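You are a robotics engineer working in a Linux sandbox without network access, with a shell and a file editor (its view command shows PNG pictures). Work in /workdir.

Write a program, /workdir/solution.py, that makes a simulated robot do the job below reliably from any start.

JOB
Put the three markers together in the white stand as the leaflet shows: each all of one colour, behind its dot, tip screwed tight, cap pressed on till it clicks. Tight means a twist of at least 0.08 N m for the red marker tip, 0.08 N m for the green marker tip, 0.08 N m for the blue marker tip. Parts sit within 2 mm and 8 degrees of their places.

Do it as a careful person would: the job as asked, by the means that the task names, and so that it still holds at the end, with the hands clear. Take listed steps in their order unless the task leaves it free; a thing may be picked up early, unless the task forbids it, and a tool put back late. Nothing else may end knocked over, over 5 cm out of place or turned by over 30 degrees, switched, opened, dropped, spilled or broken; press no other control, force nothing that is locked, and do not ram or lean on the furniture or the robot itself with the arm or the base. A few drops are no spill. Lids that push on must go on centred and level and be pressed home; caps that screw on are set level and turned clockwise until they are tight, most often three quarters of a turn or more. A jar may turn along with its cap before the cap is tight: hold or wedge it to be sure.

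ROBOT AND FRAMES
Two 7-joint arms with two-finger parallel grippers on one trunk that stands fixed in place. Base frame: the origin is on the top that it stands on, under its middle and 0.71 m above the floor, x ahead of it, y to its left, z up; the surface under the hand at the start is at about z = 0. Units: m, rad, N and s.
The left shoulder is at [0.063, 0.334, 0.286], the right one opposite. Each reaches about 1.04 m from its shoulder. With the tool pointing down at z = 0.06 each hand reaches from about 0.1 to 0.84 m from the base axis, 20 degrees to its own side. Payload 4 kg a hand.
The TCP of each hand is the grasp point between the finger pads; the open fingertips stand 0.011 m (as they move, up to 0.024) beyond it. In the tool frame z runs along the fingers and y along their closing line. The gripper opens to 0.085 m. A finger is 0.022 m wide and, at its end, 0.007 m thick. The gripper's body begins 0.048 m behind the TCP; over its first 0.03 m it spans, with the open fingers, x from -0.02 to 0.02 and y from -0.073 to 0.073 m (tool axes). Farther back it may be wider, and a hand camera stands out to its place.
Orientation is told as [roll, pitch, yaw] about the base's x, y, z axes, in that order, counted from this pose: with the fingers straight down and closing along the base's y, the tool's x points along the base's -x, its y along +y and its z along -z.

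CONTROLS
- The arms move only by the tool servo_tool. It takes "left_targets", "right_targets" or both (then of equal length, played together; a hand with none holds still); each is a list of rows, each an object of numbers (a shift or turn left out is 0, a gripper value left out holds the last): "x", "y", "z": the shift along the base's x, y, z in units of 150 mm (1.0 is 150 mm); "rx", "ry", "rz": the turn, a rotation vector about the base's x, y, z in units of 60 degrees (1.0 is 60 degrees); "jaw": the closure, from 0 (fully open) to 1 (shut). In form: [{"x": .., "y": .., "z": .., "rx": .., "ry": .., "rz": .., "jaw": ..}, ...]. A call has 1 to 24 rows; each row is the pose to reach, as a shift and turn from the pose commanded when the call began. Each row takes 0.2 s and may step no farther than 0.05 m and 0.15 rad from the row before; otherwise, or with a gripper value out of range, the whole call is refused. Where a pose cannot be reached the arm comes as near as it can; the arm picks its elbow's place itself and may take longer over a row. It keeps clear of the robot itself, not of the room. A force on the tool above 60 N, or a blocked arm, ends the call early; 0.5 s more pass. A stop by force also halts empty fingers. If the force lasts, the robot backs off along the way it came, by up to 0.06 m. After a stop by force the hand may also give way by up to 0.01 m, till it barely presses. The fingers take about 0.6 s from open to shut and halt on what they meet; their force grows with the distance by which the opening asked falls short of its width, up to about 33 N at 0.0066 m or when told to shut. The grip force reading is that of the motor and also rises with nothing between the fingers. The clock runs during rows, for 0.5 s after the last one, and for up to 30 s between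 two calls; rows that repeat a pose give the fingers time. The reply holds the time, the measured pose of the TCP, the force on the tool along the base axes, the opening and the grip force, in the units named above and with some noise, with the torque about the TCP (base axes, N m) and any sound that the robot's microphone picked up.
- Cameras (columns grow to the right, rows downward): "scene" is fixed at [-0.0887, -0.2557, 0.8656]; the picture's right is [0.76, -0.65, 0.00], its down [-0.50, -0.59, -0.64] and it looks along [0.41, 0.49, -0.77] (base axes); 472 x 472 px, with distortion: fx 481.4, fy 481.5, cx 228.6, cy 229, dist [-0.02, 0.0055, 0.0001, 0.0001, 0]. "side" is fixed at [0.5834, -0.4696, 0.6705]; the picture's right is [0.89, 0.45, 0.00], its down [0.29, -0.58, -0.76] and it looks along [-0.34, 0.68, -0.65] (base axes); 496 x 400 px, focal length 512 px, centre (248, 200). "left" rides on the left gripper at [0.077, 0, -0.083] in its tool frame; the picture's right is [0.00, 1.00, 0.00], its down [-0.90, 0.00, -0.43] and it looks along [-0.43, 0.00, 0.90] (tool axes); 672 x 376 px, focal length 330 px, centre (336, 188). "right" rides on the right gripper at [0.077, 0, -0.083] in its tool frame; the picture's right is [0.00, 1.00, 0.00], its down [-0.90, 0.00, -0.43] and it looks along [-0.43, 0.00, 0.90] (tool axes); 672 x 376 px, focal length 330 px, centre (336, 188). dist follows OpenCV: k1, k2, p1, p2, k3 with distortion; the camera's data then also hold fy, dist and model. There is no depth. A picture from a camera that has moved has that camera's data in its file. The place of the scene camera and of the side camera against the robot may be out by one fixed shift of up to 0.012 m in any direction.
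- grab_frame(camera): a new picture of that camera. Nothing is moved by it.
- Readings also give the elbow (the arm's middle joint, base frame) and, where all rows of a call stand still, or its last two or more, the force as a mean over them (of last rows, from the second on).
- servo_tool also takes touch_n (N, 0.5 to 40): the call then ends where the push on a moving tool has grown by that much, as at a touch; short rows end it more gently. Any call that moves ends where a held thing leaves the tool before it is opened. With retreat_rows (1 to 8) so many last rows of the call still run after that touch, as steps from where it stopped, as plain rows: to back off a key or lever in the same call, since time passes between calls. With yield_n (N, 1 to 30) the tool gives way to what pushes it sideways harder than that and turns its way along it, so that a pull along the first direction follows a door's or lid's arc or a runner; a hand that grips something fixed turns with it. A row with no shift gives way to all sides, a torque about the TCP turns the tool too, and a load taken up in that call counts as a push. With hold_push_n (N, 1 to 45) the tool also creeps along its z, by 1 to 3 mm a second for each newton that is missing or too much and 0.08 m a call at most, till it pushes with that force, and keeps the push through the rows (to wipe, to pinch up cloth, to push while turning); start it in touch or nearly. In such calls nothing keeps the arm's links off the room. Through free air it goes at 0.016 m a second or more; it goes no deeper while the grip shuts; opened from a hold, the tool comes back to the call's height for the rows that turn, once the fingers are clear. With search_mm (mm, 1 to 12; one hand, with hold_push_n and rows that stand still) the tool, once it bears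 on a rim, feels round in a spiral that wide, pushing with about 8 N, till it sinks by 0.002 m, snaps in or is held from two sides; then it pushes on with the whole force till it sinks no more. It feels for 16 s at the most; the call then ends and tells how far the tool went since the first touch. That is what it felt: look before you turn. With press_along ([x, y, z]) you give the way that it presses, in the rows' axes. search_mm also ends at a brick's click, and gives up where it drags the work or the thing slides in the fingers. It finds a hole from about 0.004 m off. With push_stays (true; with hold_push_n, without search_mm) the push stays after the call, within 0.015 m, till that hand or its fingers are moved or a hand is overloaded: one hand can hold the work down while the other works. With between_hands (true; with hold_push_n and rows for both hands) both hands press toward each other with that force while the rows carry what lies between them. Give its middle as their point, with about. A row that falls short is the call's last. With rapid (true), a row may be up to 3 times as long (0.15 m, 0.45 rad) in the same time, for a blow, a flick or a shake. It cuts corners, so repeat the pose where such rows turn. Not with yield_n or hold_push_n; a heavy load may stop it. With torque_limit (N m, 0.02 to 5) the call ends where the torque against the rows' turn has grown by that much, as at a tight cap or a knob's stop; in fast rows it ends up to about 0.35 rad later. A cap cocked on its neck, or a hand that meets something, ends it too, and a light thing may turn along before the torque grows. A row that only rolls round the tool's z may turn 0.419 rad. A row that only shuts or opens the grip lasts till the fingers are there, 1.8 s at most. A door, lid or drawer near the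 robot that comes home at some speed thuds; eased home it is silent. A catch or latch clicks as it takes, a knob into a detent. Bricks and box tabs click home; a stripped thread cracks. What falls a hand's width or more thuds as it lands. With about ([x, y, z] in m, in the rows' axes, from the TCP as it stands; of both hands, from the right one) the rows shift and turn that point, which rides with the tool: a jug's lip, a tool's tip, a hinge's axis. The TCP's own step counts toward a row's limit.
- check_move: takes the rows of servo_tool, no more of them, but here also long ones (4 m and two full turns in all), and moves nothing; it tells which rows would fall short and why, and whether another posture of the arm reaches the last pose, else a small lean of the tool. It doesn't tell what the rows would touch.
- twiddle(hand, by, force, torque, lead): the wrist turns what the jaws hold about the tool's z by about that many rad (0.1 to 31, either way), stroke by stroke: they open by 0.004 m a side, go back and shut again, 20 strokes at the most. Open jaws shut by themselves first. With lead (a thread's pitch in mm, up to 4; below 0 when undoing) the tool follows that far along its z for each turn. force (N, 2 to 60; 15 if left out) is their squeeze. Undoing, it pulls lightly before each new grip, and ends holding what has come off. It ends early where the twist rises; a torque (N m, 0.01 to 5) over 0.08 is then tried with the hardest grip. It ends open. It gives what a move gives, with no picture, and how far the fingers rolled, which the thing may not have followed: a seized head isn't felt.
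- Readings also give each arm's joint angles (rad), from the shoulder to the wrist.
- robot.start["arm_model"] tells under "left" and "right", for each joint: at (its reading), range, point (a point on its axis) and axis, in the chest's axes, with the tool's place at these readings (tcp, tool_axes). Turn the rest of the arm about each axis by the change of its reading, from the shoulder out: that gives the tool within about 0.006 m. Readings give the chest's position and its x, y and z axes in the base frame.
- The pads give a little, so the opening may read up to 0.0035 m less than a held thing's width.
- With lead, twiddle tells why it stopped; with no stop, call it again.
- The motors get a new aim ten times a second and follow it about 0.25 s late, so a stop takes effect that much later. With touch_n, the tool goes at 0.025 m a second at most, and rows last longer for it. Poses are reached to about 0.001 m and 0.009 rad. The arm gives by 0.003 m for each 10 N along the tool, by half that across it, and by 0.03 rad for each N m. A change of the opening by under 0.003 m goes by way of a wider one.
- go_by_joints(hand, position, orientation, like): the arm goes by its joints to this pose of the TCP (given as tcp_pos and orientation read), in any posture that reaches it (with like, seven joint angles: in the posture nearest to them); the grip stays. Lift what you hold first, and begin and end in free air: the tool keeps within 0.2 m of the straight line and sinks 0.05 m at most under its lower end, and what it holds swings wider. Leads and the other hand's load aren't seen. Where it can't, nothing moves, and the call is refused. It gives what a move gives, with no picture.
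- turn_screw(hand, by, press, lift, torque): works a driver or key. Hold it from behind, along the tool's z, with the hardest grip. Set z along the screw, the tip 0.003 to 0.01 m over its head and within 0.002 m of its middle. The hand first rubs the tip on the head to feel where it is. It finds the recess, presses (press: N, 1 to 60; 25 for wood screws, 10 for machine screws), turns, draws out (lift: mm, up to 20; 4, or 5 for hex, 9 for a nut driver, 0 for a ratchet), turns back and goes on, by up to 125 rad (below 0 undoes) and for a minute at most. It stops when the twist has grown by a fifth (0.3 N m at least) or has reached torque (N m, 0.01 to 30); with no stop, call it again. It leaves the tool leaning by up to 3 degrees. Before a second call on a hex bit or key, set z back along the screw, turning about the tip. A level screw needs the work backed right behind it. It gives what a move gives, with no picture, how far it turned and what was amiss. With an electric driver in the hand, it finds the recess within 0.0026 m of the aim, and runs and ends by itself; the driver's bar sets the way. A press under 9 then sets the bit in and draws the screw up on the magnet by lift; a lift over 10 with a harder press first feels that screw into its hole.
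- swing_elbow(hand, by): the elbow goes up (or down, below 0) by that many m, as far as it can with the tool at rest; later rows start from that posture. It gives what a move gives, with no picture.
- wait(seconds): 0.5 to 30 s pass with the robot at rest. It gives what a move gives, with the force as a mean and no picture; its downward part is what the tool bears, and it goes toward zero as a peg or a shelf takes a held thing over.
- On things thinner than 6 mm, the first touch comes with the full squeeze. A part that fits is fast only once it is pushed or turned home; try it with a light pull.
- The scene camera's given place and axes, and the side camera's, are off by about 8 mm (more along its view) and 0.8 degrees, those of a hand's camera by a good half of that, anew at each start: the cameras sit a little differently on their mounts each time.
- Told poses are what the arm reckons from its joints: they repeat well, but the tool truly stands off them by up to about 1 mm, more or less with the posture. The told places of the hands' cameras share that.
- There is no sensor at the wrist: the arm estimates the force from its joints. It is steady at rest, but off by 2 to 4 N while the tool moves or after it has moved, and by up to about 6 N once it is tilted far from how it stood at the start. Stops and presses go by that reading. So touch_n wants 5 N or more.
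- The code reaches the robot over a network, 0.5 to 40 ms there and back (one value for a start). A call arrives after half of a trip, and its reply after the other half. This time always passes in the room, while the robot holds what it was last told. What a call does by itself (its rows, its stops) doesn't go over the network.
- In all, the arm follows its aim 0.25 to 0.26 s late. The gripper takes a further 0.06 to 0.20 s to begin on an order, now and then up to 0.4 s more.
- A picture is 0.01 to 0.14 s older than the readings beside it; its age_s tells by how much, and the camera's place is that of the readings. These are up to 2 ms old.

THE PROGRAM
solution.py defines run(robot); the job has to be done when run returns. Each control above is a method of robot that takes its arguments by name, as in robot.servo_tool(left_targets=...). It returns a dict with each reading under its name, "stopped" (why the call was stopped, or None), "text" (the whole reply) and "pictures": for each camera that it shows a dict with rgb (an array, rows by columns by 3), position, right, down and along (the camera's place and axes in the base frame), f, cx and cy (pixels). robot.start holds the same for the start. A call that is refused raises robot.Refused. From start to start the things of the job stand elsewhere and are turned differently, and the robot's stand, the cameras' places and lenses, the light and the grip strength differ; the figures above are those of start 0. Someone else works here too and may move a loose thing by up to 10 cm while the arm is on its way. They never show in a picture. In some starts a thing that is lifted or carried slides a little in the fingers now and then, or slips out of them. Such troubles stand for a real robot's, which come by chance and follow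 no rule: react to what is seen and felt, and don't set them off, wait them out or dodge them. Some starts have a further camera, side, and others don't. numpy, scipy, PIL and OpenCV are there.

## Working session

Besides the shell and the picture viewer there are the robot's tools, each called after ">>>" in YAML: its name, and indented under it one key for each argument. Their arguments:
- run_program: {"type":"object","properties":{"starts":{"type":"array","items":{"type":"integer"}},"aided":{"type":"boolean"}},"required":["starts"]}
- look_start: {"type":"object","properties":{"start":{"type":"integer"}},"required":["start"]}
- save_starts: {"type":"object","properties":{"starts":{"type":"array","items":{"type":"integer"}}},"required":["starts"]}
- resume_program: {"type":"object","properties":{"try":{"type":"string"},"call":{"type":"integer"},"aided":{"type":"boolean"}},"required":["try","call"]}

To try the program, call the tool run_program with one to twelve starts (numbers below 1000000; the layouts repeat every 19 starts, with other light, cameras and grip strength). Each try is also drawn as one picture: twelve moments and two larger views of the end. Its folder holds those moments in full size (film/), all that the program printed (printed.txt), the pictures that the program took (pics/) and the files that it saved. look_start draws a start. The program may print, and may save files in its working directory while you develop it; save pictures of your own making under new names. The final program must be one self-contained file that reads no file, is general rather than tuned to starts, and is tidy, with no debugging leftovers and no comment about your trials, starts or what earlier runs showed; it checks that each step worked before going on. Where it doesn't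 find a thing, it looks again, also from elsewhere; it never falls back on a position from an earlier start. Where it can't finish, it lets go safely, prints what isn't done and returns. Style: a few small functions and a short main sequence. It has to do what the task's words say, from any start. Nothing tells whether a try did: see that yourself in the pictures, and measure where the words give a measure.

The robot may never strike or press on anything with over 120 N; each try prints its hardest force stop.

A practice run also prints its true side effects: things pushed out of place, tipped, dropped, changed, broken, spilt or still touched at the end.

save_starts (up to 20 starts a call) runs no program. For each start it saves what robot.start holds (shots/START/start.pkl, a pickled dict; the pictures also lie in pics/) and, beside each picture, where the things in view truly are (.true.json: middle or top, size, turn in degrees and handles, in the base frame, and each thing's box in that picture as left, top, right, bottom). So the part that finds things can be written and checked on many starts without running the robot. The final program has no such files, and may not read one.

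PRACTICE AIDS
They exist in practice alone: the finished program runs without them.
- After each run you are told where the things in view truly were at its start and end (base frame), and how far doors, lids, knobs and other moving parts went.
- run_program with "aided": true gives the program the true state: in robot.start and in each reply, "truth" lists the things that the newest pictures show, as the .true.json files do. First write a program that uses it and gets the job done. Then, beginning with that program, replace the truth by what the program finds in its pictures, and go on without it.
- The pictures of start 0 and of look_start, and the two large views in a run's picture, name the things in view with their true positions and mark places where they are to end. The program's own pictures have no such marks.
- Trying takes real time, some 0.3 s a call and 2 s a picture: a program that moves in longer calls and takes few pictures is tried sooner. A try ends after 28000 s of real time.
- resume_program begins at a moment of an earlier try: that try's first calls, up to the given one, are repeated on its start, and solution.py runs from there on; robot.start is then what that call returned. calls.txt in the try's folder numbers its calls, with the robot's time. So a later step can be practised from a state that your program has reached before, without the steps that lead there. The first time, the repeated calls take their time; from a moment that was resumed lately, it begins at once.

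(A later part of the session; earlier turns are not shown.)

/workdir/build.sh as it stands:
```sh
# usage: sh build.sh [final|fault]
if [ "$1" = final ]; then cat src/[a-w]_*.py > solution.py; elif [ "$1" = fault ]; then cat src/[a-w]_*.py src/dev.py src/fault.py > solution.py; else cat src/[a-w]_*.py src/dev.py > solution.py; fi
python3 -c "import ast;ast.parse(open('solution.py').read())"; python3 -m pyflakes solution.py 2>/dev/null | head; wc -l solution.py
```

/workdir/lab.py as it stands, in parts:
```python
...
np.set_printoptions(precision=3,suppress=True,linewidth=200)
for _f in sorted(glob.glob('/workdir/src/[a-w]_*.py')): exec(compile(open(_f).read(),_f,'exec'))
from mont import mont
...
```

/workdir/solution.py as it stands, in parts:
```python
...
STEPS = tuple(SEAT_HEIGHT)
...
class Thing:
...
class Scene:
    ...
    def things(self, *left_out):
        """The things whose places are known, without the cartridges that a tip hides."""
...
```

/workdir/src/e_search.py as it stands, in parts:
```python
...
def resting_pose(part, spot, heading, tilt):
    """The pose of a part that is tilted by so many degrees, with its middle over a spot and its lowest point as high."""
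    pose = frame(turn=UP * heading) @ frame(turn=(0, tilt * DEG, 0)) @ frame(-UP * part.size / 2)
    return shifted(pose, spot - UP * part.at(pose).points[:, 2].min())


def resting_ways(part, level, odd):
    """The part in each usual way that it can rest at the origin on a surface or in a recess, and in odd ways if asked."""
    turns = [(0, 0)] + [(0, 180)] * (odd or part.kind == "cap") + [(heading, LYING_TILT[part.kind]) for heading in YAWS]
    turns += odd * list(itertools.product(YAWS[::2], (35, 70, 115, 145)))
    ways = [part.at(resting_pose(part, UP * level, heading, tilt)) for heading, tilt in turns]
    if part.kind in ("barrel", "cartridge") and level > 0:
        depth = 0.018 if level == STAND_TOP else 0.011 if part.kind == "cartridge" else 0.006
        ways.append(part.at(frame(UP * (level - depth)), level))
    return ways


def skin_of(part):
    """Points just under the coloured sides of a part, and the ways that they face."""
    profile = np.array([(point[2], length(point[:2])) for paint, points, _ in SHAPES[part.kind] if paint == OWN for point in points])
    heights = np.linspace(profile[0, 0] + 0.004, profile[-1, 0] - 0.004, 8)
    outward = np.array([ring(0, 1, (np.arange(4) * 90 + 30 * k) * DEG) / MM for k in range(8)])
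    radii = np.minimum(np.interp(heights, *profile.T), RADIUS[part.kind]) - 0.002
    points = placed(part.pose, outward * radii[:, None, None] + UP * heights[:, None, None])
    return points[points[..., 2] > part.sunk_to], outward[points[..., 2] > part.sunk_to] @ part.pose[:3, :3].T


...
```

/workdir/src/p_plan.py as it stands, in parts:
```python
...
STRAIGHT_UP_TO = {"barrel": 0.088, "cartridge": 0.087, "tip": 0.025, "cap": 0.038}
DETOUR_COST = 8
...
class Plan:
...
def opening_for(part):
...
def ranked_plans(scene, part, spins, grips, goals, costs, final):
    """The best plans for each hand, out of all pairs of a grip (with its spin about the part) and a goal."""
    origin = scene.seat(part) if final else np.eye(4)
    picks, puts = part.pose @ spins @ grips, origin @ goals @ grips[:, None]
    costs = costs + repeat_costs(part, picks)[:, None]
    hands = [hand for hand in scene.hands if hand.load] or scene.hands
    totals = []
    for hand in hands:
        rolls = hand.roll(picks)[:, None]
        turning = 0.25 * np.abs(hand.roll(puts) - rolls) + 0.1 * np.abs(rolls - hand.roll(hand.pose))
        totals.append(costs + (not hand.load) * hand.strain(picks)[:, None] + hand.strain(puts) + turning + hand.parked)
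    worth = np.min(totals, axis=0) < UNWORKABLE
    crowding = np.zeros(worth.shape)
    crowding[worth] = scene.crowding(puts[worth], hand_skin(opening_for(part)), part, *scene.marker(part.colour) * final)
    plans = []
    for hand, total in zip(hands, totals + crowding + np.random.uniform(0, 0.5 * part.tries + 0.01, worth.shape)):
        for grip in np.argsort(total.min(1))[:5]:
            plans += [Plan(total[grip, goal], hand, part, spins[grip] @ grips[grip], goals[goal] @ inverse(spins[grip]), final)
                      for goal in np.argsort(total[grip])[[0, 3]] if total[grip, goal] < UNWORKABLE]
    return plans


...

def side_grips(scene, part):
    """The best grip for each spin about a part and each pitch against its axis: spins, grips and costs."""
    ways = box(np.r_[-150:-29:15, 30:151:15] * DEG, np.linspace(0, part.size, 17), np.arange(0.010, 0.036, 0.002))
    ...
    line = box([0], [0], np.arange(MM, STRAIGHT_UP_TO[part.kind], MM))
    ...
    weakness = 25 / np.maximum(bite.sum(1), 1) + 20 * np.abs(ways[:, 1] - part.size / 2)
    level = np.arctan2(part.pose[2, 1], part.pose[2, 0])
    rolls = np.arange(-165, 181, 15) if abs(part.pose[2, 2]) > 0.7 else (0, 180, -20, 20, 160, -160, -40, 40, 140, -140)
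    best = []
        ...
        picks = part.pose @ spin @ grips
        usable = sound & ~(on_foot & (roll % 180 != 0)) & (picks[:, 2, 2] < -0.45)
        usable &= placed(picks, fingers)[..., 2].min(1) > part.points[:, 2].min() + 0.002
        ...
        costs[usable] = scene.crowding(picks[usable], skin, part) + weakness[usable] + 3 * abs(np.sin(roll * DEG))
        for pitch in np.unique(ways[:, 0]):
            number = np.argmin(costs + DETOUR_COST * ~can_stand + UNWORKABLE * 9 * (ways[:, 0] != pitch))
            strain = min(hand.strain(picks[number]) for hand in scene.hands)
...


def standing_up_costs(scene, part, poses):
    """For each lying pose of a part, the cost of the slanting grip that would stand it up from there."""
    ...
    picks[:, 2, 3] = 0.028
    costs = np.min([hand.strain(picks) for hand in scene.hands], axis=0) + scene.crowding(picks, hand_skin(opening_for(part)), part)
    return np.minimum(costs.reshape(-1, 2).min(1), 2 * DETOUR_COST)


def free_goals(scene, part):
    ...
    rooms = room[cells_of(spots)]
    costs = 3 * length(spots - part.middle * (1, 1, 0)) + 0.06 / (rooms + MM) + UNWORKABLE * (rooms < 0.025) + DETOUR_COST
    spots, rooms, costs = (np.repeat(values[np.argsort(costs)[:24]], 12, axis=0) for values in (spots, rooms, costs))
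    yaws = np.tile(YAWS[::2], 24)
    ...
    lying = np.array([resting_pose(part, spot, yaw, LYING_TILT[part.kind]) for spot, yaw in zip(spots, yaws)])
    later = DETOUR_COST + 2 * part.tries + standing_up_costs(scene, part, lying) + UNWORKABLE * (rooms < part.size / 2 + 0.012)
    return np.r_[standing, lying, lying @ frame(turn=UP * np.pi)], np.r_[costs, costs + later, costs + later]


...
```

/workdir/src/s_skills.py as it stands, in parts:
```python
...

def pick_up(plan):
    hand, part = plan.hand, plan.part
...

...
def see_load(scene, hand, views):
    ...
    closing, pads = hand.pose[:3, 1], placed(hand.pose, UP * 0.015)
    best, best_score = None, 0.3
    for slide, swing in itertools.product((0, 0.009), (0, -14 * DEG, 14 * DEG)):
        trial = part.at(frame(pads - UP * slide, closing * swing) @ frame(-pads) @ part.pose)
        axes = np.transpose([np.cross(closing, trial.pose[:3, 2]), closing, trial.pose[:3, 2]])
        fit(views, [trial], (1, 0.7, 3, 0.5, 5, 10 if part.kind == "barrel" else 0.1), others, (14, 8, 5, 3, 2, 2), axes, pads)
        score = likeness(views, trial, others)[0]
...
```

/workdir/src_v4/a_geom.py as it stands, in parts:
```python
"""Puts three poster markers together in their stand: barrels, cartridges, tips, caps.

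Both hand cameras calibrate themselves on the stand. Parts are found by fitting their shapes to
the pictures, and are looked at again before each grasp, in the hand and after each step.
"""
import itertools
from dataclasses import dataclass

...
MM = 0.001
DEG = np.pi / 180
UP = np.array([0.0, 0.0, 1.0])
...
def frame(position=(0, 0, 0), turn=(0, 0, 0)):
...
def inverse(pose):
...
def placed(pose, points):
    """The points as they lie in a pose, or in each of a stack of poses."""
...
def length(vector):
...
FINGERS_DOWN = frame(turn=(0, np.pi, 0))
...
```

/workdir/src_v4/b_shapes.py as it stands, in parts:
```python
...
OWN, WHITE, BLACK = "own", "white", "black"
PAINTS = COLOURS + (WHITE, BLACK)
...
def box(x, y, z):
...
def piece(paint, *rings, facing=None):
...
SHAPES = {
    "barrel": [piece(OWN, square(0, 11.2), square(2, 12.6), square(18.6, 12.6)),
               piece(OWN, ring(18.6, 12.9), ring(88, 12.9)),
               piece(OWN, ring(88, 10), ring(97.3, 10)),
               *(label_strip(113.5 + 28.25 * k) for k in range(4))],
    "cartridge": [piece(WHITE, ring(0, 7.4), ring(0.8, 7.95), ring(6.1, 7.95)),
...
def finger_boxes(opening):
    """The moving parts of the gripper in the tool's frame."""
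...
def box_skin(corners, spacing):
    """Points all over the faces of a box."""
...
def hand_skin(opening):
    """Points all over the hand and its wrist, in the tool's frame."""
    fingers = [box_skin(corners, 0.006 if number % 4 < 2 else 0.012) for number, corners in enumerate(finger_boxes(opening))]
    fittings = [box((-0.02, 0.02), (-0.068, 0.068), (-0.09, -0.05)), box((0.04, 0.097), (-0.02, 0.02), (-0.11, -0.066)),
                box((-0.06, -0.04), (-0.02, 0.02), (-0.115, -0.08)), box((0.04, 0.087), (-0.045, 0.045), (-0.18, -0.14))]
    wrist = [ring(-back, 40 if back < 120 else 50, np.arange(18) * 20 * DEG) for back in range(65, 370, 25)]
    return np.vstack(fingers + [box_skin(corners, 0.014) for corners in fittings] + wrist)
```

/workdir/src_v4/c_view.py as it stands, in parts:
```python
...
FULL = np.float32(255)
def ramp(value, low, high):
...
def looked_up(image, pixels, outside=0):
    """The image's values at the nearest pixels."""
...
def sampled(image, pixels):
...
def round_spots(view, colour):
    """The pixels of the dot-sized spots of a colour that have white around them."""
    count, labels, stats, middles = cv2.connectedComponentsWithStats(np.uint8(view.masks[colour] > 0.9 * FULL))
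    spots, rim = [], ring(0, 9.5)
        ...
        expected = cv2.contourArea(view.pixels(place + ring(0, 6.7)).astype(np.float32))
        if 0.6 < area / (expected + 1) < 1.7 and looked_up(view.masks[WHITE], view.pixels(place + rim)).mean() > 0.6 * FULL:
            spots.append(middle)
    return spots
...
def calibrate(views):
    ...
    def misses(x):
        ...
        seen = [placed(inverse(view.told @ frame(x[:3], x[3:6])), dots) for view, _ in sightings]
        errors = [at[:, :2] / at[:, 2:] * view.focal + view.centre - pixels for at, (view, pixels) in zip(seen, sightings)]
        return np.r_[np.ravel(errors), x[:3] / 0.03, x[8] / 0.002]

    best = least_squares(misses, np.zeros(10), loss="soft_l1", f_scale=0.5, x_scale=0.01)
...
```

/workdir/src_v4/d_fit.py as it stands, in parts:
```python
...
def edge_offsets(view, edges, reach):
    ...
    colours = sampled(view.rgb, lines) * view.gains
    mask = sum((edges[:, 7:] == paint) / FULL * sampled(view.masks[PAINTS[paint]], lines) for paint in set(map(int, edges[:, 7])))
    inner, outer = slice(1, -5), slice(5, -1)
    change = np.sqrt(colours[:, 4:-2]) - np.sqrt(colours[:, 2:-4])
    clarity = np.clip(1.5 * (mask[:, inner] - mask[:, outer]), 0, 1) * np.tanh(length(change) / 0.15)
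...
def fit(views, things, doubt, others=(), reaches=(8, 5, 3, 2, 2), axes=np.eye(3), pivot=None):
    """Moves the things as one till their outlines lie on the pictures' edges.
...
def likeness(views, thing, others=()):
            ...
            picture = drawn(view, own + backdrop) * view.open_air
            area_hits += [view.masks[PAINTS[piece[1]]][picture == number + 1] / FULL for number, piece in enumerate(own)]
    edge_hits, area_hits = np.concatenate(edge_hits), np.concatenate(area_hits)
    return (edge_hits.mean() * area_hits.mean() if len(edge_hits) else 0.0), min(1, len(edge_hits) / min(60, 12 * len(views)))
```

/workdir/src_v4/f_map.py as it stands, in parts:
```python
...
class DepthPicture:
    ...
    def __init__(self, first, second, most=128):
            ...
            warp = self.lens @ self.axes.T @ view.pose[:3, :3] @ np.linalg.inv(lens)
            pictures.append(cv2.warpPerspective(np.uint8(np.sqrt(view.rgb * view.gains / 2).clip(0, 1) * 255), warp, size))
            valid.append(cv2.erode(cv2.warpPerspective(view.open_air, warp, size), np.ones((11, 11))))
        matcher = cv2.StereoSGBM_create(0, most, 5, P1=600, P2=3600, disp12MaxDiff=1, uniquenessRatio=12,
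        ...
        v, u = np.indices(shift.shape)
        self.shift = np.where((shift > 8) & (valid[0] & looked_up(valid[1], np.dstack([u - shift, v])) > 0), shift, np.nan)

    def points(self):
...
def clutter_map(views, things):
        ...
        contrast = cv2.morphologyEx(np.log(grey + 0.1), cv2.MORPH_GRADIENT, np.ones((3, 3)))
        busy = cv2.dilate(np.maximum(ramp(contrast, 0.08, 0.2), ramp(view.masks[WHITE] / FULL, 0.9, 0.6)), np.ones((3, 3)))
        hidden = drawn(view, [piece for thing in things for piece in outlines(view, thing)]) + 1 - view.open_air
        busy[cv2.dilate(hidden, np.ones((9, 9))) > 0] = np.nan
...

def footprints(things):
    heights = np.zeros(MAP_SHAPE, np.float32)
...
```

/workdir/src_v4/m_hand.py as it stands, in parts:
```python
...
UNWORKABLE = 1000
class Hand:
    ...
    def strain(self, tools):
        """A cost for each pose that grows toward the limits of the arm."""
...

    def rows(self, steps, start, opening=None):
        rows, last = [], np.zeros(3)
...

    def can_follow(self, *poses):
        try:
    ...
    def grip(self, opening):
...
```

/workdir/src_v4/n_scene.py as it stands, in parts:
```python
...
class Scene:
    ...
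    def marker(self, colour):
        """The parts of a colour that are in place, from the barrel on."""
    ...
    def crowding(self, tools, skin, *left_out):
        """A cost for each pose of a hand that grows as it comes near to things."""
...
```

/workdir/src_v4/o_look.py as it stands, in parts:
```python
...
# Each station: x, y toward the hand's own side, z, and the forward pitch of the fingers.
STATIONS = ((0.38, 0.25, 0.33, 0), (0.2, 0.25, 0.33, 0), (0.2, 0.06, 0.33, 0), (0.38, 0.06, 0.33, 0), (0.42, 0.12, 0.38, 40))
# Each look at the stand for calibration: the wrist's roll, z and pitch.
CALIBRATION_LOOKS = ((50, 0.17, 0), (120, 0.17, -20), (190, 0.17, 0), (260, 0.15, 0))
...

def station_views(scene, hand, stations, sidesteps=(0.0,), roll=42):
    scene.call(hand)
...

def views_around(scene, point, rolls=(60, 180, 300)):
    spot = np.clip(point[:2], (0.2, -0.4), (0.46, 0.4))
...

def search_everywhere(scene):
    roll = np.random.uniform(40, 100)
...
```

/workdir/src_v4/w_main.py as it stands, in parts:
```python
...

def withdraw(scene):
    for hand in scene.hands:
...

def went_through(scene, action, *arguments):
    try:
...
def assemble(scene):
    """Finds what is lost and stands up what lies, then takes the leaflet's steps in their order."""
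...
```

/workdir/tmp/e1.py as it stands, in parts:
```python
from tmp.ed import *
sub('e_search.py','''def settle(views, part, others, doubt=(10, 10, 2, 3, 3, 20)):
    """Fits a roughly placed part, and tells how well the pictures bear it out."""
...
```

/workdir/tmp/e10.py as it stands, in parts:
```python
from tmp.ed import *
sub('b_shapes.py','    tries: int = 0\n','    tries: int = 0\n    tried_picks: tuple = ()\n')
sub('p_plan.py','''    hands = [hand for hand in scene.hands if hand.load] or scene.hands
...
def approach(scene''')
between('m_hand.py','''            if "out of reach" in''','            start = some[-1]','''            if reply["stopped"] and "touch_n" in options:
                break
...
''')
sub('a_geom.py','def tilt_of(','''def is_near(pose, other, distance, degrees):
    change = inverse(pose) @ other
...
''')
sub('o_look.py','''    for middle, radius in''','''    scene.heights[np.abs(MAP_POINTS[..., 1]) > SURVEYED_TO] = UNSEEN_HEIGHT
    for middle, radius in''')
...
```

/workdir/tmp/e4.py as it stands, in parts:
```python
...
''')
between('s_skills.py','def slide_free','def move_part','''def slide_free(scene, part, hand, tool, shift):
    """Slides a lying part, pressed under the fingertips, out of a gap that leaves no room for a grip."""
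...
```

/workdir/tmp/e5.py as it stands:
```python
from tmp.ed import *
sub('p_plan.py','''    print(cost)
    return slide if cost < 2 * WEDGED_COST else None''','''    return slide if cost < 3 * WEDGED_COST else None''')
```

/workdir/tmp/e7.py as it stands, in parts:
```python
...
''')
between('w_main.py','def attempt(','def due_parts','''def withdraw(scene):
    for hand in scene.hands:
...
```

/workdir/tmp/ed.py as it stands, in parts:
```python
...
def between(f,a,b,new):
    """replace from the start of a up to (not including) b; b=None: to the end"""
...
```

```bash
cd /workdir; ./py tmp/r1.py runs/018_start307 > tmp/before.txt; ./py tmp/p2.py runs/018_start309 > tmp/before2.txt 2>&1; cat > tmp/e6.py <<'E'
from tmp.ed import *
between('b_shapes.py','    fingers = [box_skin(corners, 0.006','    wrist = [','''    fingers = [box_skin(corners, 0.006 if number % 4 < 2 else 0.012)
               for number, corners in enumerate(finger_boxes(opening))]
    fittings = [box((-0.02, 0.02), (-0.068, 0.068), (-0.09, -0.05)),
                box((0.04, 0.097), (-0.02, 0.02), (-0.11, -0.066)),
                box((-0.06, -0.04), (-0.02, 0.02), (-0.115, -0.08)),
                box((0.04, 0.087), (-0.045, 0.045), (-0.18, -0.14))]
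''')
sub('c_view.py','''        if 0.6 < area / (expected + 1) < 1.7 and looked_up(view.masks[WHITE], view.pixels(place + rim)).mean() > 0.6 * FULL:
''','''        whiteness = looked_up(view.masks[WHITE], view.pixels(place + rim)).mean() / FULL
        if 0.6 < area / (expected + 1) < 1.7 and whiteness > 0.6:
''')
sub('c_view.py','''    count, labels, stats, middles = cv2''','''    _, _, stats, middles = cv2''')
sub('c_view.py','''        errors = [at[:, :2] / at[:, 2:] * view.focal + view.centre - pixels for at, (view, pixels) in zip(seen, sightings)]
''','''        errors = [at[:, :2] / at[:, 2:] * view.focal + view.centre - pixels
                  for at, (view, pixels) in zip(seen, sightings)]
''')
sub('d_fit.py','''    mask = sum((edges[:, 7:] == paint) / FULL * sampled(view.masks[PAINTS[paint]], lines) for paint in set(map(int, edges[:, 7])))
''','''    mask = sum((edges[:, 7:] == paint) / FULL * sampled(view.masks[PAINTS[paint]], lines)
               for paint in set(map(int, edges[:, 7])))
''')
sub('d_fit.py','''            area_hits += [view.masks[PAINTS[piece[1]]][picture == number + 1] / FULL for number, piece in enumerate(own)]
''','''            area_hits += [view.masks[PAINTS[piece[1]]][picture == number] / FULL for number, piece in enumerate(own, 1)]
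''')
sub('d_fit.py','''    return (edge_hits.mean() * area_hits.mean() if len(edge_hits) else 0.0), min(1, len(edge_hits) / min(60, 12 * len(views)))
''','''    score = edge_hits.mean() * area_hits.mean() if len(edge_hits) else 0.0
    return score, min(1, len(edge_hits) / min(60, 12 * len(views)))
''')
sub('e_search.py','''    """The pose of a part that is tilted by so many degrees, with its middle over a spot and its lowest point as high."""''',
'''    """The pose of a part that rests over a spot, tilted by so many degrees."""''')
sub('e_search.py','''    """The part in each usual way that it can rest at the origin on a surface or in a recess, and in odd ways if asked."""''',
'''    """The part in each usual way that it can rest on a surface or in a recess, and in odd ways if asked."""''')
sub('e_search.py','''    profile = np.array([(point[2], length(point[:2])) for paint, points, _ in SHAPES[part.kind] if paint == OWN for point in points])
''','''    coloured = np.vstack([points for paint, points, _ in SHAPES[part.kind] if paint == OWN])
    profile = np.c_[coloured[:, 2], length(coloured[:, :2])]
''')
sub('f_map.py','''            pictures.append(cv2.warpPerspective(np.uint8(np.sqrt(view.rgb * view.gains / 2).clip(0, 1) * 255), warp, size))
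''','''            balanced = np.uint8(np.sqrt(view.rgb * view.gains / 2).clip(0, 1) * 255)
            pictures.append(cv2.warpPerspective(balanced, warp, size))
''')
sub('f_map.py','''        self.shift = np.where((shift > 8) & (valid[0] & looked_up(valid[1], np.dstack([u - shift, v])) > 0), shift, np.nan)
''','''        in_both = valid[0] & looked_up(valid[1], np.dstack([u - shift, v]))
        self.shift = np.where((shift > 8) & (in_both > 0), shift, np.nan)
''')
sub('f_map.py','''        busy = cv2.dilate(np.maximum(ramp(contrast, 0.08, 0.2), ramp(view.masks[WHITE] / FULL, 0.9, 0.6)), np.ones((3, 3)))
''','''        tinted = ramp(view.masks[WHITE] / FULL, 0.9, 0.6)
        busy = cv2.dilate(np.maximum(ramp(contrast, 0.08, 0.2), tinted), np.ones((3, 3)))
''')
sub('o_look.py','''(0.38, 0.06, 0.33, 0), (0.42, 0.12, 0.38, 40))''','''(0.38, 0.06, 0.33, 0),
            (0.42, 0.12, 0.38, 40))''')
sub('p_plan.py','''    crowding = np.zeros(worth.shape)
    crowding[worth] = scene.crowding(puts[worth], hand_skin(opening_for(part)), part, *scene.marker(part.colour) * final)
''','''    crowding, beneath = np.zeros(worth.shape), scene.marker(part.colour) if final else []
    crowding[worth] = scene.crowding(puts[worth], hand_skin(opening_for(part)), part, *beneath)
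''')
sub('p_plan.py','''            plans += [Plan(total[grip, goal], hand, part, spins[grip] @ grips[grip], goals[goal] @ inverse(spins[grip]), final)
''','''            spin = spins[grip]
            plans += [Plan(total[grip, goal], hand, part, spin @ grips[grip], goals[goal] @ inverse(spin), final)
''')
between('p_plan.py','def side_grips','    level = np.arctan2','''def grips_along(part):
    """All sound grips from the side of a part.

    Returns the grips, their pitches against its axis, their weakness, whether the pads are on a
    barrel's square foot, and whether the part can be stood on the table in that grip.
    """
    ways = box(np.r_[-150:-29:15, 30:151:15] * DEG, np.linspace(0, part.size, 17), np.arange(0.010, 0.036, 0.002))
    grips = np.array([frame(UP * height, (0, pitch, 0)) @ FINGERS_DOWN @ frame(-UP * back)
                      for pitch, height, back in ways])
    line = box([0], [0], np.arange(MM, STRAIGHT_UP_TO[part.kind], MM))
    if part.kind == "barrel":
        line = np.vstack([box((-0.008, 0.008), [0], np.arange(0.003, 0.018, MM)), line])
    x, _, z = np.moveaxis(placed(inverse(grips), line), -1, 0)
    bite = (np.abs(x) < 0.010) * (z > -0.012) * ramp(z, 0.023, 0.017)
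    sound = (bite.sum(1) > 4) & ~((np.abs(x) < 0.035) & (z < -0.035)).any(1)
    on_foot = (part.kind == "barrel") & (bite[:, line[:, 2] < 0.021].sum(1) > 0)
    lowest = placed(grips, np.vstack(finger_boxes(opening_for(part))))[..., 2].min(1)
    can_stand = (lowest > 0.003) & (np.abs(ways[:, 0]) < 61 * DEG)
    weakness = 25 / np.maximum(bite.sum(1), 1) + 20 * np.abs(ways[:, 1] - part.size / 2)
    return (values[sound] for values in (grips, ways[:, 0], weakness, on_foot, can_stand))


def side_grips(scene, part):
    """The best grip for each spin about a part and each pitch against its axis: spins, grips and costs."""
    grips, pitches, weakness, on_foot, can_stand = grips_along(part)
    skin, fingers = hand_skin(opening_for(part)), np.vstack(finger_boxes(opening_for(part)))
''')
sub('p_plan.py','''        usable = sound & ~(on_foot''','''        usable = ~(on_foot''')
sub('p_plan.py','''np.unique(ways[:, 0])''','''np.unique(pitches)''')
sub('p_plan.py','''(ways[:, 0] != pitch)''','''(pitches != pitch)''')
sub('p_plan.py','''    costs = np.min([hand.strain(picks) for hand in scene.hands], axis=0) + scene.crowding(picks, hand_skin(opening_for(part)), part)
''','''    costs = np.min([hand.strain(picks) for hand in scene.hands], axis=0)
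    costs += scene.crowding(picks, hand_skin(opening_for(part)), part)
''')
sub('p_plan.py','''    costs = 3 * length(spots - part.middle * (1, 1, 0)) + 0.06 / (rooms + MM) + UNWORKABLE * (rooms < 0.025) + DETOUR_COST
''','''    costs = DETOUR_COST + 3 * length(spots - part.middle * (1, 1, 0))
    costs += 0.06 / (rooms + MM) + UNWORKABLE * (rooms < 0.025)
''')
sub('p_plan.py','''    later = DETOUR_COST + 2 * part.tries + standing_up_costs(scene, part, lying) + UNWORKABLE * (rooms < part.size / 2 + 0.012)
''','''    later = DETOUR_COST + 2 * part.tries + standing_up_costs(scene, part, lying)
    later += UNWORKABLE * (rooms < part.size / 2 + 0.012)
''')
sub('s_skills.py','''    best, best_score = None, 0.3
''','''    best, best_score, doubt = None, 0.3, (1, 0.7, 3, 0.5, 5, 10 if part.kind == "barrel" else 0.1)
''')
sub('s_skills.py','''fit(views, [trial], (1, 0.7, 3, 0.5, 5, 10 if part.kind == "barrel" else 0.1), others,''','''fit(views, [trial], doubt, others,''')
E
PYTHONPATH=. python3 tmp/e6.py; ./py tmp/r1.py runs/018_start307 > tmp/after.txt; ./py tmp/p2.py runs/018_start309 > tmp/after2.txt 2>&1; diff tmp/before.txt tmp/after.txt; cat tmp/before2.txt tmp/after2.txt | cut -c1-200; awk 'length>120 {print FILENAME":"FNR": "$0}' src/[a-w]_*.py
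```

```text
1c1
< runs/018_start307 26.227590322494507
---
> runs/018_start307 27.09508204460144
runs/018_start309
   blue barrel 22.2 l final=False pick[0.482 0.057 0.041] roll 169 lean 0 grip z 0.012 put[0.475 0.181 0.041] roll 110 lean 0 goaltilt 90 axis [-0. -1.  0.] 0.9s
   blue barrel 12.3 r final=False pick[0.475 0.131 0.027] roll 239 lean 45 grip z 0.063 put[0.461 0.145 0.063] roll 290 lean 45 goaltilt 0 axis [0. 0. 1.] 0.9s
   green barrel 26.2 r final=False pick[ 0.512 -0.09   0.037] roll 239 lean 44 grip z 0.006 put[ 0.524 -0.203  0.037] roll 78 lean 45 goaltilt 90 axis [ 0.5   -0.866  0.   ] 0.4s
   green barrel 12.6 r final=False pick[ 0.552 -0.252  0.027] roll 130 lean 45 grip z 0.063 put[ 0.538 -0.228  0.063] roll 81 lean 45 goaltilt 0 axis [0. 0. 1.] 0.4s
runs/018_start309
   blue barrel 22.2 l final=False pick[0.482 0.057 0.041] roll 169 lean 0 grip z 0.012 put[0.475 0.181 0.041] roll 110 lean 0 goaltilt 90 axis [-0. -1.  0.] 0.9s
   blue barrel 12.6 r final=False pick[0.475 0.131 0.027] roll 239 lean 45 grip z 0.063 put[0.447 0.133 0.063] roll 91 lean 45 goaltilt 0 axis [0. 0. 1.] 0.8s
   green barrel 26.2 r final=False pick[ 0.512 -0.09   0.037] roll 239 lean 44 grip z 0.006 put[ 0.524 -0.203  0.037] roll 78 lean 45 goaltilt 90 axis [ 0.5   -0.866  0.   ] 0.4s
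   green barrel 12.5 r final=False pick[ 0.552 -0.252  0.027] roll 130 lean 45 grip z 0.063 put[ 0.538 -0.228  0.063] roll 81 lean 45 goaltilt 0 axis [0. 0. 1.] 0.4s
src/d_fit.py:116:     return (edge_hits.mean() * area_hits.mean() if len(edge_hits) else 0.0), min(1, len(edge_hits) / min(60, 12 * len(views)))
src/e_search.py:15:     """The pose of a part that is tilted by so many degrees, with its middle over a spot and its lowest point as high."""
src/e_search.py:21:     """The part in each usual way that it can rest at the origin on a surface or in a recess, and in odd ways if asked."""
src/e_search.py:33:     profile = np.array([(point[2], length(point[:2])) for paint, points, _ in SHAPES[part.kind] if paint == OWN for point in points])
src/f_map.py:24:             pictures.append(cv2.warpPerspective(np.uint8(np.sqrt(view.rgb * view.gains / 2).clip(0, 1) * 255), warp, size))
src/f_map.py:30:         self.shift = np.where((shift > 8) & (valid[0] & looked_up(valid[1], np.dstack([u - shift, v])) > 0), shift, np.nan)
src/f_map.py:59:         busy = cv2.dilate(np.maximum(ramp(contrast, 0.08, 0.2), ramp(view.masks[WHITE] / FULL, 0.9, 0.6)), np.ones((3, 3)))
src/o_look.py:6: STATIONS = ((0.38, 0.25, 0.33, 0), (0.2, 0.25, 0.33, 0), (0.2, 0.06, 0.33, 0), (0.38, 0.06, 0.33, 0), (0.42, 0.12, 0.38, 40))
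src/p_plan.py:52:     crowding[worth] = scene.crowding(puts[worth], hand_skin(opening_for(part)), part, *scene.marker(part.colour) * final)
src/p_plan.py:56:             plans += [Plan(total[grip, goal], hand, part, spins[grip] @ grips[grip], goals[goal] @ inverse(spins[grip]), final)
src/p_plan.py:76:     grips = np.array([frame(UP * height, (0, pitch, 0)) @ FINGERS_DOWN @ frame(-UP * back) for pitch, height, back in ways])
src/p_plan.py:108:     costs = np.min([hand.strain(picks) for hand in scene.hands], axis=0) + scene.crowding(picks, hand_skin(opening_for(part)), part)
src/p_plan.py:119:     costs = 3 * length(spots - part.middle * (1, 1, 0)) + 0.06 / (rooms + MM) + UNWORKABLE * (rooms < 0.025) + DETOUR_COST
src/p_plan.py:124:     later = DETOUR_COST + 2 * part.tries + standing_up_costs(scene, part, lying) + UNWORKABLE * (rooms < part.size / 2 + 0.012)
src/s_skills.py:70:         fit(views, [trial], (1, 0.7, 3, 0.5, 5, 10 if part.kind == "barrel" else 0.1), others, (14, 8, 5, 3, 2, 2), axes, pads)Traceback (most recent call last):
  File "/workdir/tmp/e6.py", line 25, in <module>
    sub('d_fit.py','''    return (edge_hits.mean() * area_hits.mean() if len(edge_hits) else 0.0), min(1, len(edge_hits) / min(60, 12 * len(views)))
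    ~~~^^^^^^^^^^^^^^^^^^^^^^^^^^^^^^^^^^^^^^^^^^^^^^^^^^^^^^^^^^^^^^^^^^^^^^^^^^^^^^^^^^^^^^^^^^^^^^^^^^^^^^^^^^^^^^^^^^^^^^^^^^^^^^^^^^^^^^^^^^^^^
    ''','''    score = edge_hits.mean() * area_hits.mean() if len(edge_hits) else 0.0
    ^^^^^^^^^^^^^^^^^^^^^^^^^^^^^^^^^^^^^^^^^^^^^^^^^^^^^^^^^^^^^^^^^^^^^^^^^^^^^^^^^
        return score, min(1, len(edge_hits) / min(60, 12 * len(views)))
        ^^^^^^^^^^^^^^^^^^^^^^^^^^^^^^^^^^^^^^^^^^^^^^^^^^^^^^^^^^^^^^^
    ''')
    ^^^^
  File "/workdir/tmp/ed.py", line 2, in sub
    f='/workdir/src/'+f; s=open(f).read(); assert s.count(a)==1,(f,s.count(a),a); open(f,'w').write(s.replace(a,b))
                                                  ^^^^^^^^^^^^^
AssertionError: ('/workdir/src/d_fit.py', 0, '    return (edge_hits.mean() * area_hits.mean() if len(edge_hits) else 0.0), min(1, len(edge_hits) / min(60, 12 * len(views)))\n')
```

```bash
cd /workdir; python3 - <<'E'
import glob
for f in sorted(glob.glob('/workdir/src/[a-w]_*.py')):
    s=open(f).read(); t=s.strip('\n')+'\n'
    if not f.endswith('a_geom.py'): t='\n\n'+t
    if t!=s: print('fixed',f); open(f,'w').write(t)
s=open('/workdir/tmp/e6.py').read(); i=s.index("sub('d_fit.py','''    return (edge_hits")
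open('/workdir/tmp/e7.py','w').write('from tmp.ed import *\n'+s[i:])
E
PYTHONPATH=. python3 tmp/e7.py; ./py tmp/r1.py runs/018_start307 > tmp/after.txt; ./py tmp/p2.py runs/018_start309 > tmp/after2.txt 2>&1; diff tmp/before.txt tmp/after.txt; cat tmp/after2.txt | cut -c1-200; awk 'length>120 {print FILENAME":"FNR": "$0}' src/[a-w]_*.py; ./py tmp/p2.py runs/018_start307  runs/018_start302 runs/018_start305| cut -c1-200
```

```text
fixed /workdir/src/a_geom.py
fixed /workdir/src/b_shapes.py
fixed /workdir/src/c_view.py
fixed /workdir/src/d_fit.py
1c1
< runs/018_start307 26.227590322494507
---
> runs/018_start307 27.740285396575928
runs/018_start309
   blue barrel 22.2 l final=False pick[0.482 0.057 0.041] roll 169 lean 0 grip z 0.012 put[0.475 0.181 0.041] roll 110 lean 0 goaltilt 90 axis [-0. -1.  0.] 1.0s
   blue barrel 12.5 r final=False pick[0.475 0.131 0.027] roll 239 lean 45 grip z 0.063 put[0.461 0.18  0.063] roll 289 lean 45 goaltilt 0 axis [0. 0. 1.] 1.0s
   green barrel 26.2 r final=False pick[ 0.512 -0.09   0.037] roll 239 lean 44 grip z 0.006 put[ 0.524 -0.203  0.037] roll 78 lean 45 goaltilt 90 axis [ 0.5   -0.866  0.   ] 0.5s
   green barrel 12.5 r final=False pick[ 0.552 -0.252  0.027] roll 130 lean 45 grip z 0.063 put[ 0.538 -0.228  0.063] roll 81 lean 45 goaltilt 0 axis [0. 0. 1.] 0.5s
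runs/018_start307
   red barrel 14.6 r final=False pick[ 0.211 -0.127  0.044] roll 208 lean 44 grip z 0.028 put[ 0.545 -0.116  0.028] roll 270 lean 45 goaltilt 0 axis [0. 0. 1.] 1.1s
   blue cap 22.6 l final=False pick[ 0.231 -0.079  0.044] roll 148 lean 17 grip z 0.004 put[0.44  0.233 0.028] roll 116 lean 15 goaltilt 90 axis [0. 1. 0.] 0.6s
   blue cap 12.3 l final=False pick[0.44  0.264 0.027] roll 248 lean 45 grip z 0.035 put[0.468 0.308 0.035] roll 276 lean 45 goaltilt 0 axis [0. 0. 1.] 0.6s
runs/018_start302
   red barrel 16.0 r final=False pick[ 0.193 -0.086  0.049] roll 190 lean 30 grip z 0.024 put[ 0.535 -0.258  0.024] roll 265 lean 60 goaltilt 0 axis [0. 0. 1.] 0.6s
runs/018_start305
   red barrel 18.9 l final=False pick[0.463 0.226 0.028] roll 242 lean 45 grip z 0.046 put[ 0.529 -0.135  0.046] roll 242 lean 45 goaltilt 0 axis [0. 0. 1.] 0.5s
```

```bash
cd /workdir; cat > tmp/g1.py <<'E'
from lab import *
for k in STEPS: print(k,[len(v) for v in grips_along(Thing(k,'red'))])
E
./py tmp/g1.py; sh build.sh final; python3 - <<'E'
import ast
t=ast.parse(open('/workdir/solution.py').read())
print([n.name for n in ast.walk(t) if isinstance(n,ast.FunctionDef) and not ast.get_docstring(n) and n.end_lineno-n.lineno>=4])
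E
```

```text
barrel [2314, 2314, 2314, 2314, 2314]
cartridge [2309, 2309, 2309, 2309, 2309]
tip [1417, 1417, 1417, 1417, 1417]
cap [2273, 2273, 2273, 2273, 2273]
1578 solution.py
['frame', 'footprints', 'station_views', 'views_around', 'search_everywhere', 'pick_up', 'withdraw', 'went_through', 'run', '__init__', 'misses', 'coloured_share', '__init__', '__init__', 'note', 'rows', 'can_follow', '__init__']
```

```bash
cd /workdir; cat > tmp/e8.py <<'E'
from tmp.ed import *
def doc(f,head,text,ind='    '): sub(f,head+'\n',head+'\n'+ind+'"""'+text+'"""\n')
doc('f_map.py','def footprints(things):','A map of the heights of the given things.')
doc('o_look.py','def station_views(scene, hand, stations, sidesteps=(0.0,), roll=42):','Looks down at the table from each of the stations.')
doc('o_look.py','def views_around(scene, point, rolls=(60, 180, 300)):','Looks at a point from several sides.')
doc('o_look.py','def search_everywhere(scene):','Looks over the whole table for the lost parts, with both hands and from new angles.')
doc('s_skills.py','def pick_up(plan):','Grips the part below the hand, checks its width between the fingers and lifts it.')
doc('w_main.py','def withdraw(scene):','Lets go and takes both hands out of the way.')
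doc('w_main.py','def went_through(scene, action, *arguments):','Runs an action, and prints what went wrong if anything did.')
doc('m_hand.py','    def rows(self, steps, start, opening=None):',"The steps as rows for servo_tool.",'        ')
doc('m_hand.py','    def can_follow(self, *poses):',"Whether the robot says that the arm reaches each pose in turn.",'        ')
between('a_geom.py','"""Puts three','import itertools','''"""Puts three poster markers together in their stand: barrels, cartridges, tips, caps.

Both hand cameras calibrate themselves on the stand. Parts are found by fitting their shapes to
the pictures, and are looked at again before each grasp, in the hand and after each step.
The main sequence is assemble(), at the end of the file.
"""
''')
E
PYTHONPATH=. python3 tmp/e8.py; sh build.sh final; cp solution.py final_v2.py; rm -rf src_v4; cp -r src src_v4; tail -75 solution.py; grep -n "DEV\|dlog\|truth\|open(" solution.py
```

```text
1588 solution.py
    hand.rise(0.2)


def inspect(scene, kind):
    """Looks at the markers from two sides, and takes back each new part that is missing or sits amiss."""
    views = views_around(scene, scene.stand.middle, (90, 270))
    follow_stand(scene, views)
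    for colour in COLOURS:
        for part in scene.marker(colour)[-1:]:
            if part.kind == kind:
                part.done = seen_at_seat(scene, views, part) and rests_on_seat(scene, part, 0.003)
    notice_changes(scene, views)


# ---------------------------------------------------------------- the job

MOST_ATTEMPTS = 70


def withdraw(scene):
    """Lets go and takes both hands out of the way."""
    for hand in scene.hands:
        if not hand.parked:
            let_go(hand)
            hand.park()


def went_through(scene, action, *arguments):
    """Runs an action, and prints what went wrong if anything did."""
    try:
        action(scene, *arguments)
        return True
    except (Trouble, scene.hands[0].robot.Refused) as trouble:
        print(trouble)
        return False


def attempt(scene, action, *arguments):
    """Does one thing and tells whether it went through; if not, makes the hands safe."""
    if went_through(scene, action, *arguments):
        return True
    if not any(went_through(scene, remedy) for remedy in (recover, recover, withdraw, withdraw)):
        raise Trouble("the hands could not get clear")
    return False


def due_parts(scene):
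    """The parts that the leaflet's earliest open step still needs."""
    due = [part for part in scene.parts if scene.is_due(part)]
    return [part for part in due if part.kind == due[0].kind]


def assemble(scene):
    """Finds what is lost and stands up what lies, then takes the leaflet's steps in their order."""
    if not any(attempt(scene, survey) for _ in range(3)):
        raise Trouble("the table could not be surveyed")
    for _ in range(MOST_ATTEMPTS):
        loose = [part for part in scene.parts if not part.done and part.tries < MOST_TRIES]
        due = due_parts(scene)
        if not due:
            return
        if lost := [part for part in loose if part.lost]:
            attempt(scene, find_again, lost[0])
        elif fallen := [part for part in loose if not is_upright(part.pose)]:
            attempt(scene, move_part, fallen, False)
        elif attempt(scene, move_part, due, True) and all(part.done for part in due):
            attempt(scene, inspect, due[0].kind)


def run(robot):
    scene = Scene(robot)
    went_through(scene, assemble)
    went_through(scene, withdraw)
    missing = [str(part) for part in scene.parts if not part.done]
    print("Not done: " + ", ".join(missing) if missing else "All three markers are put together.")
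```

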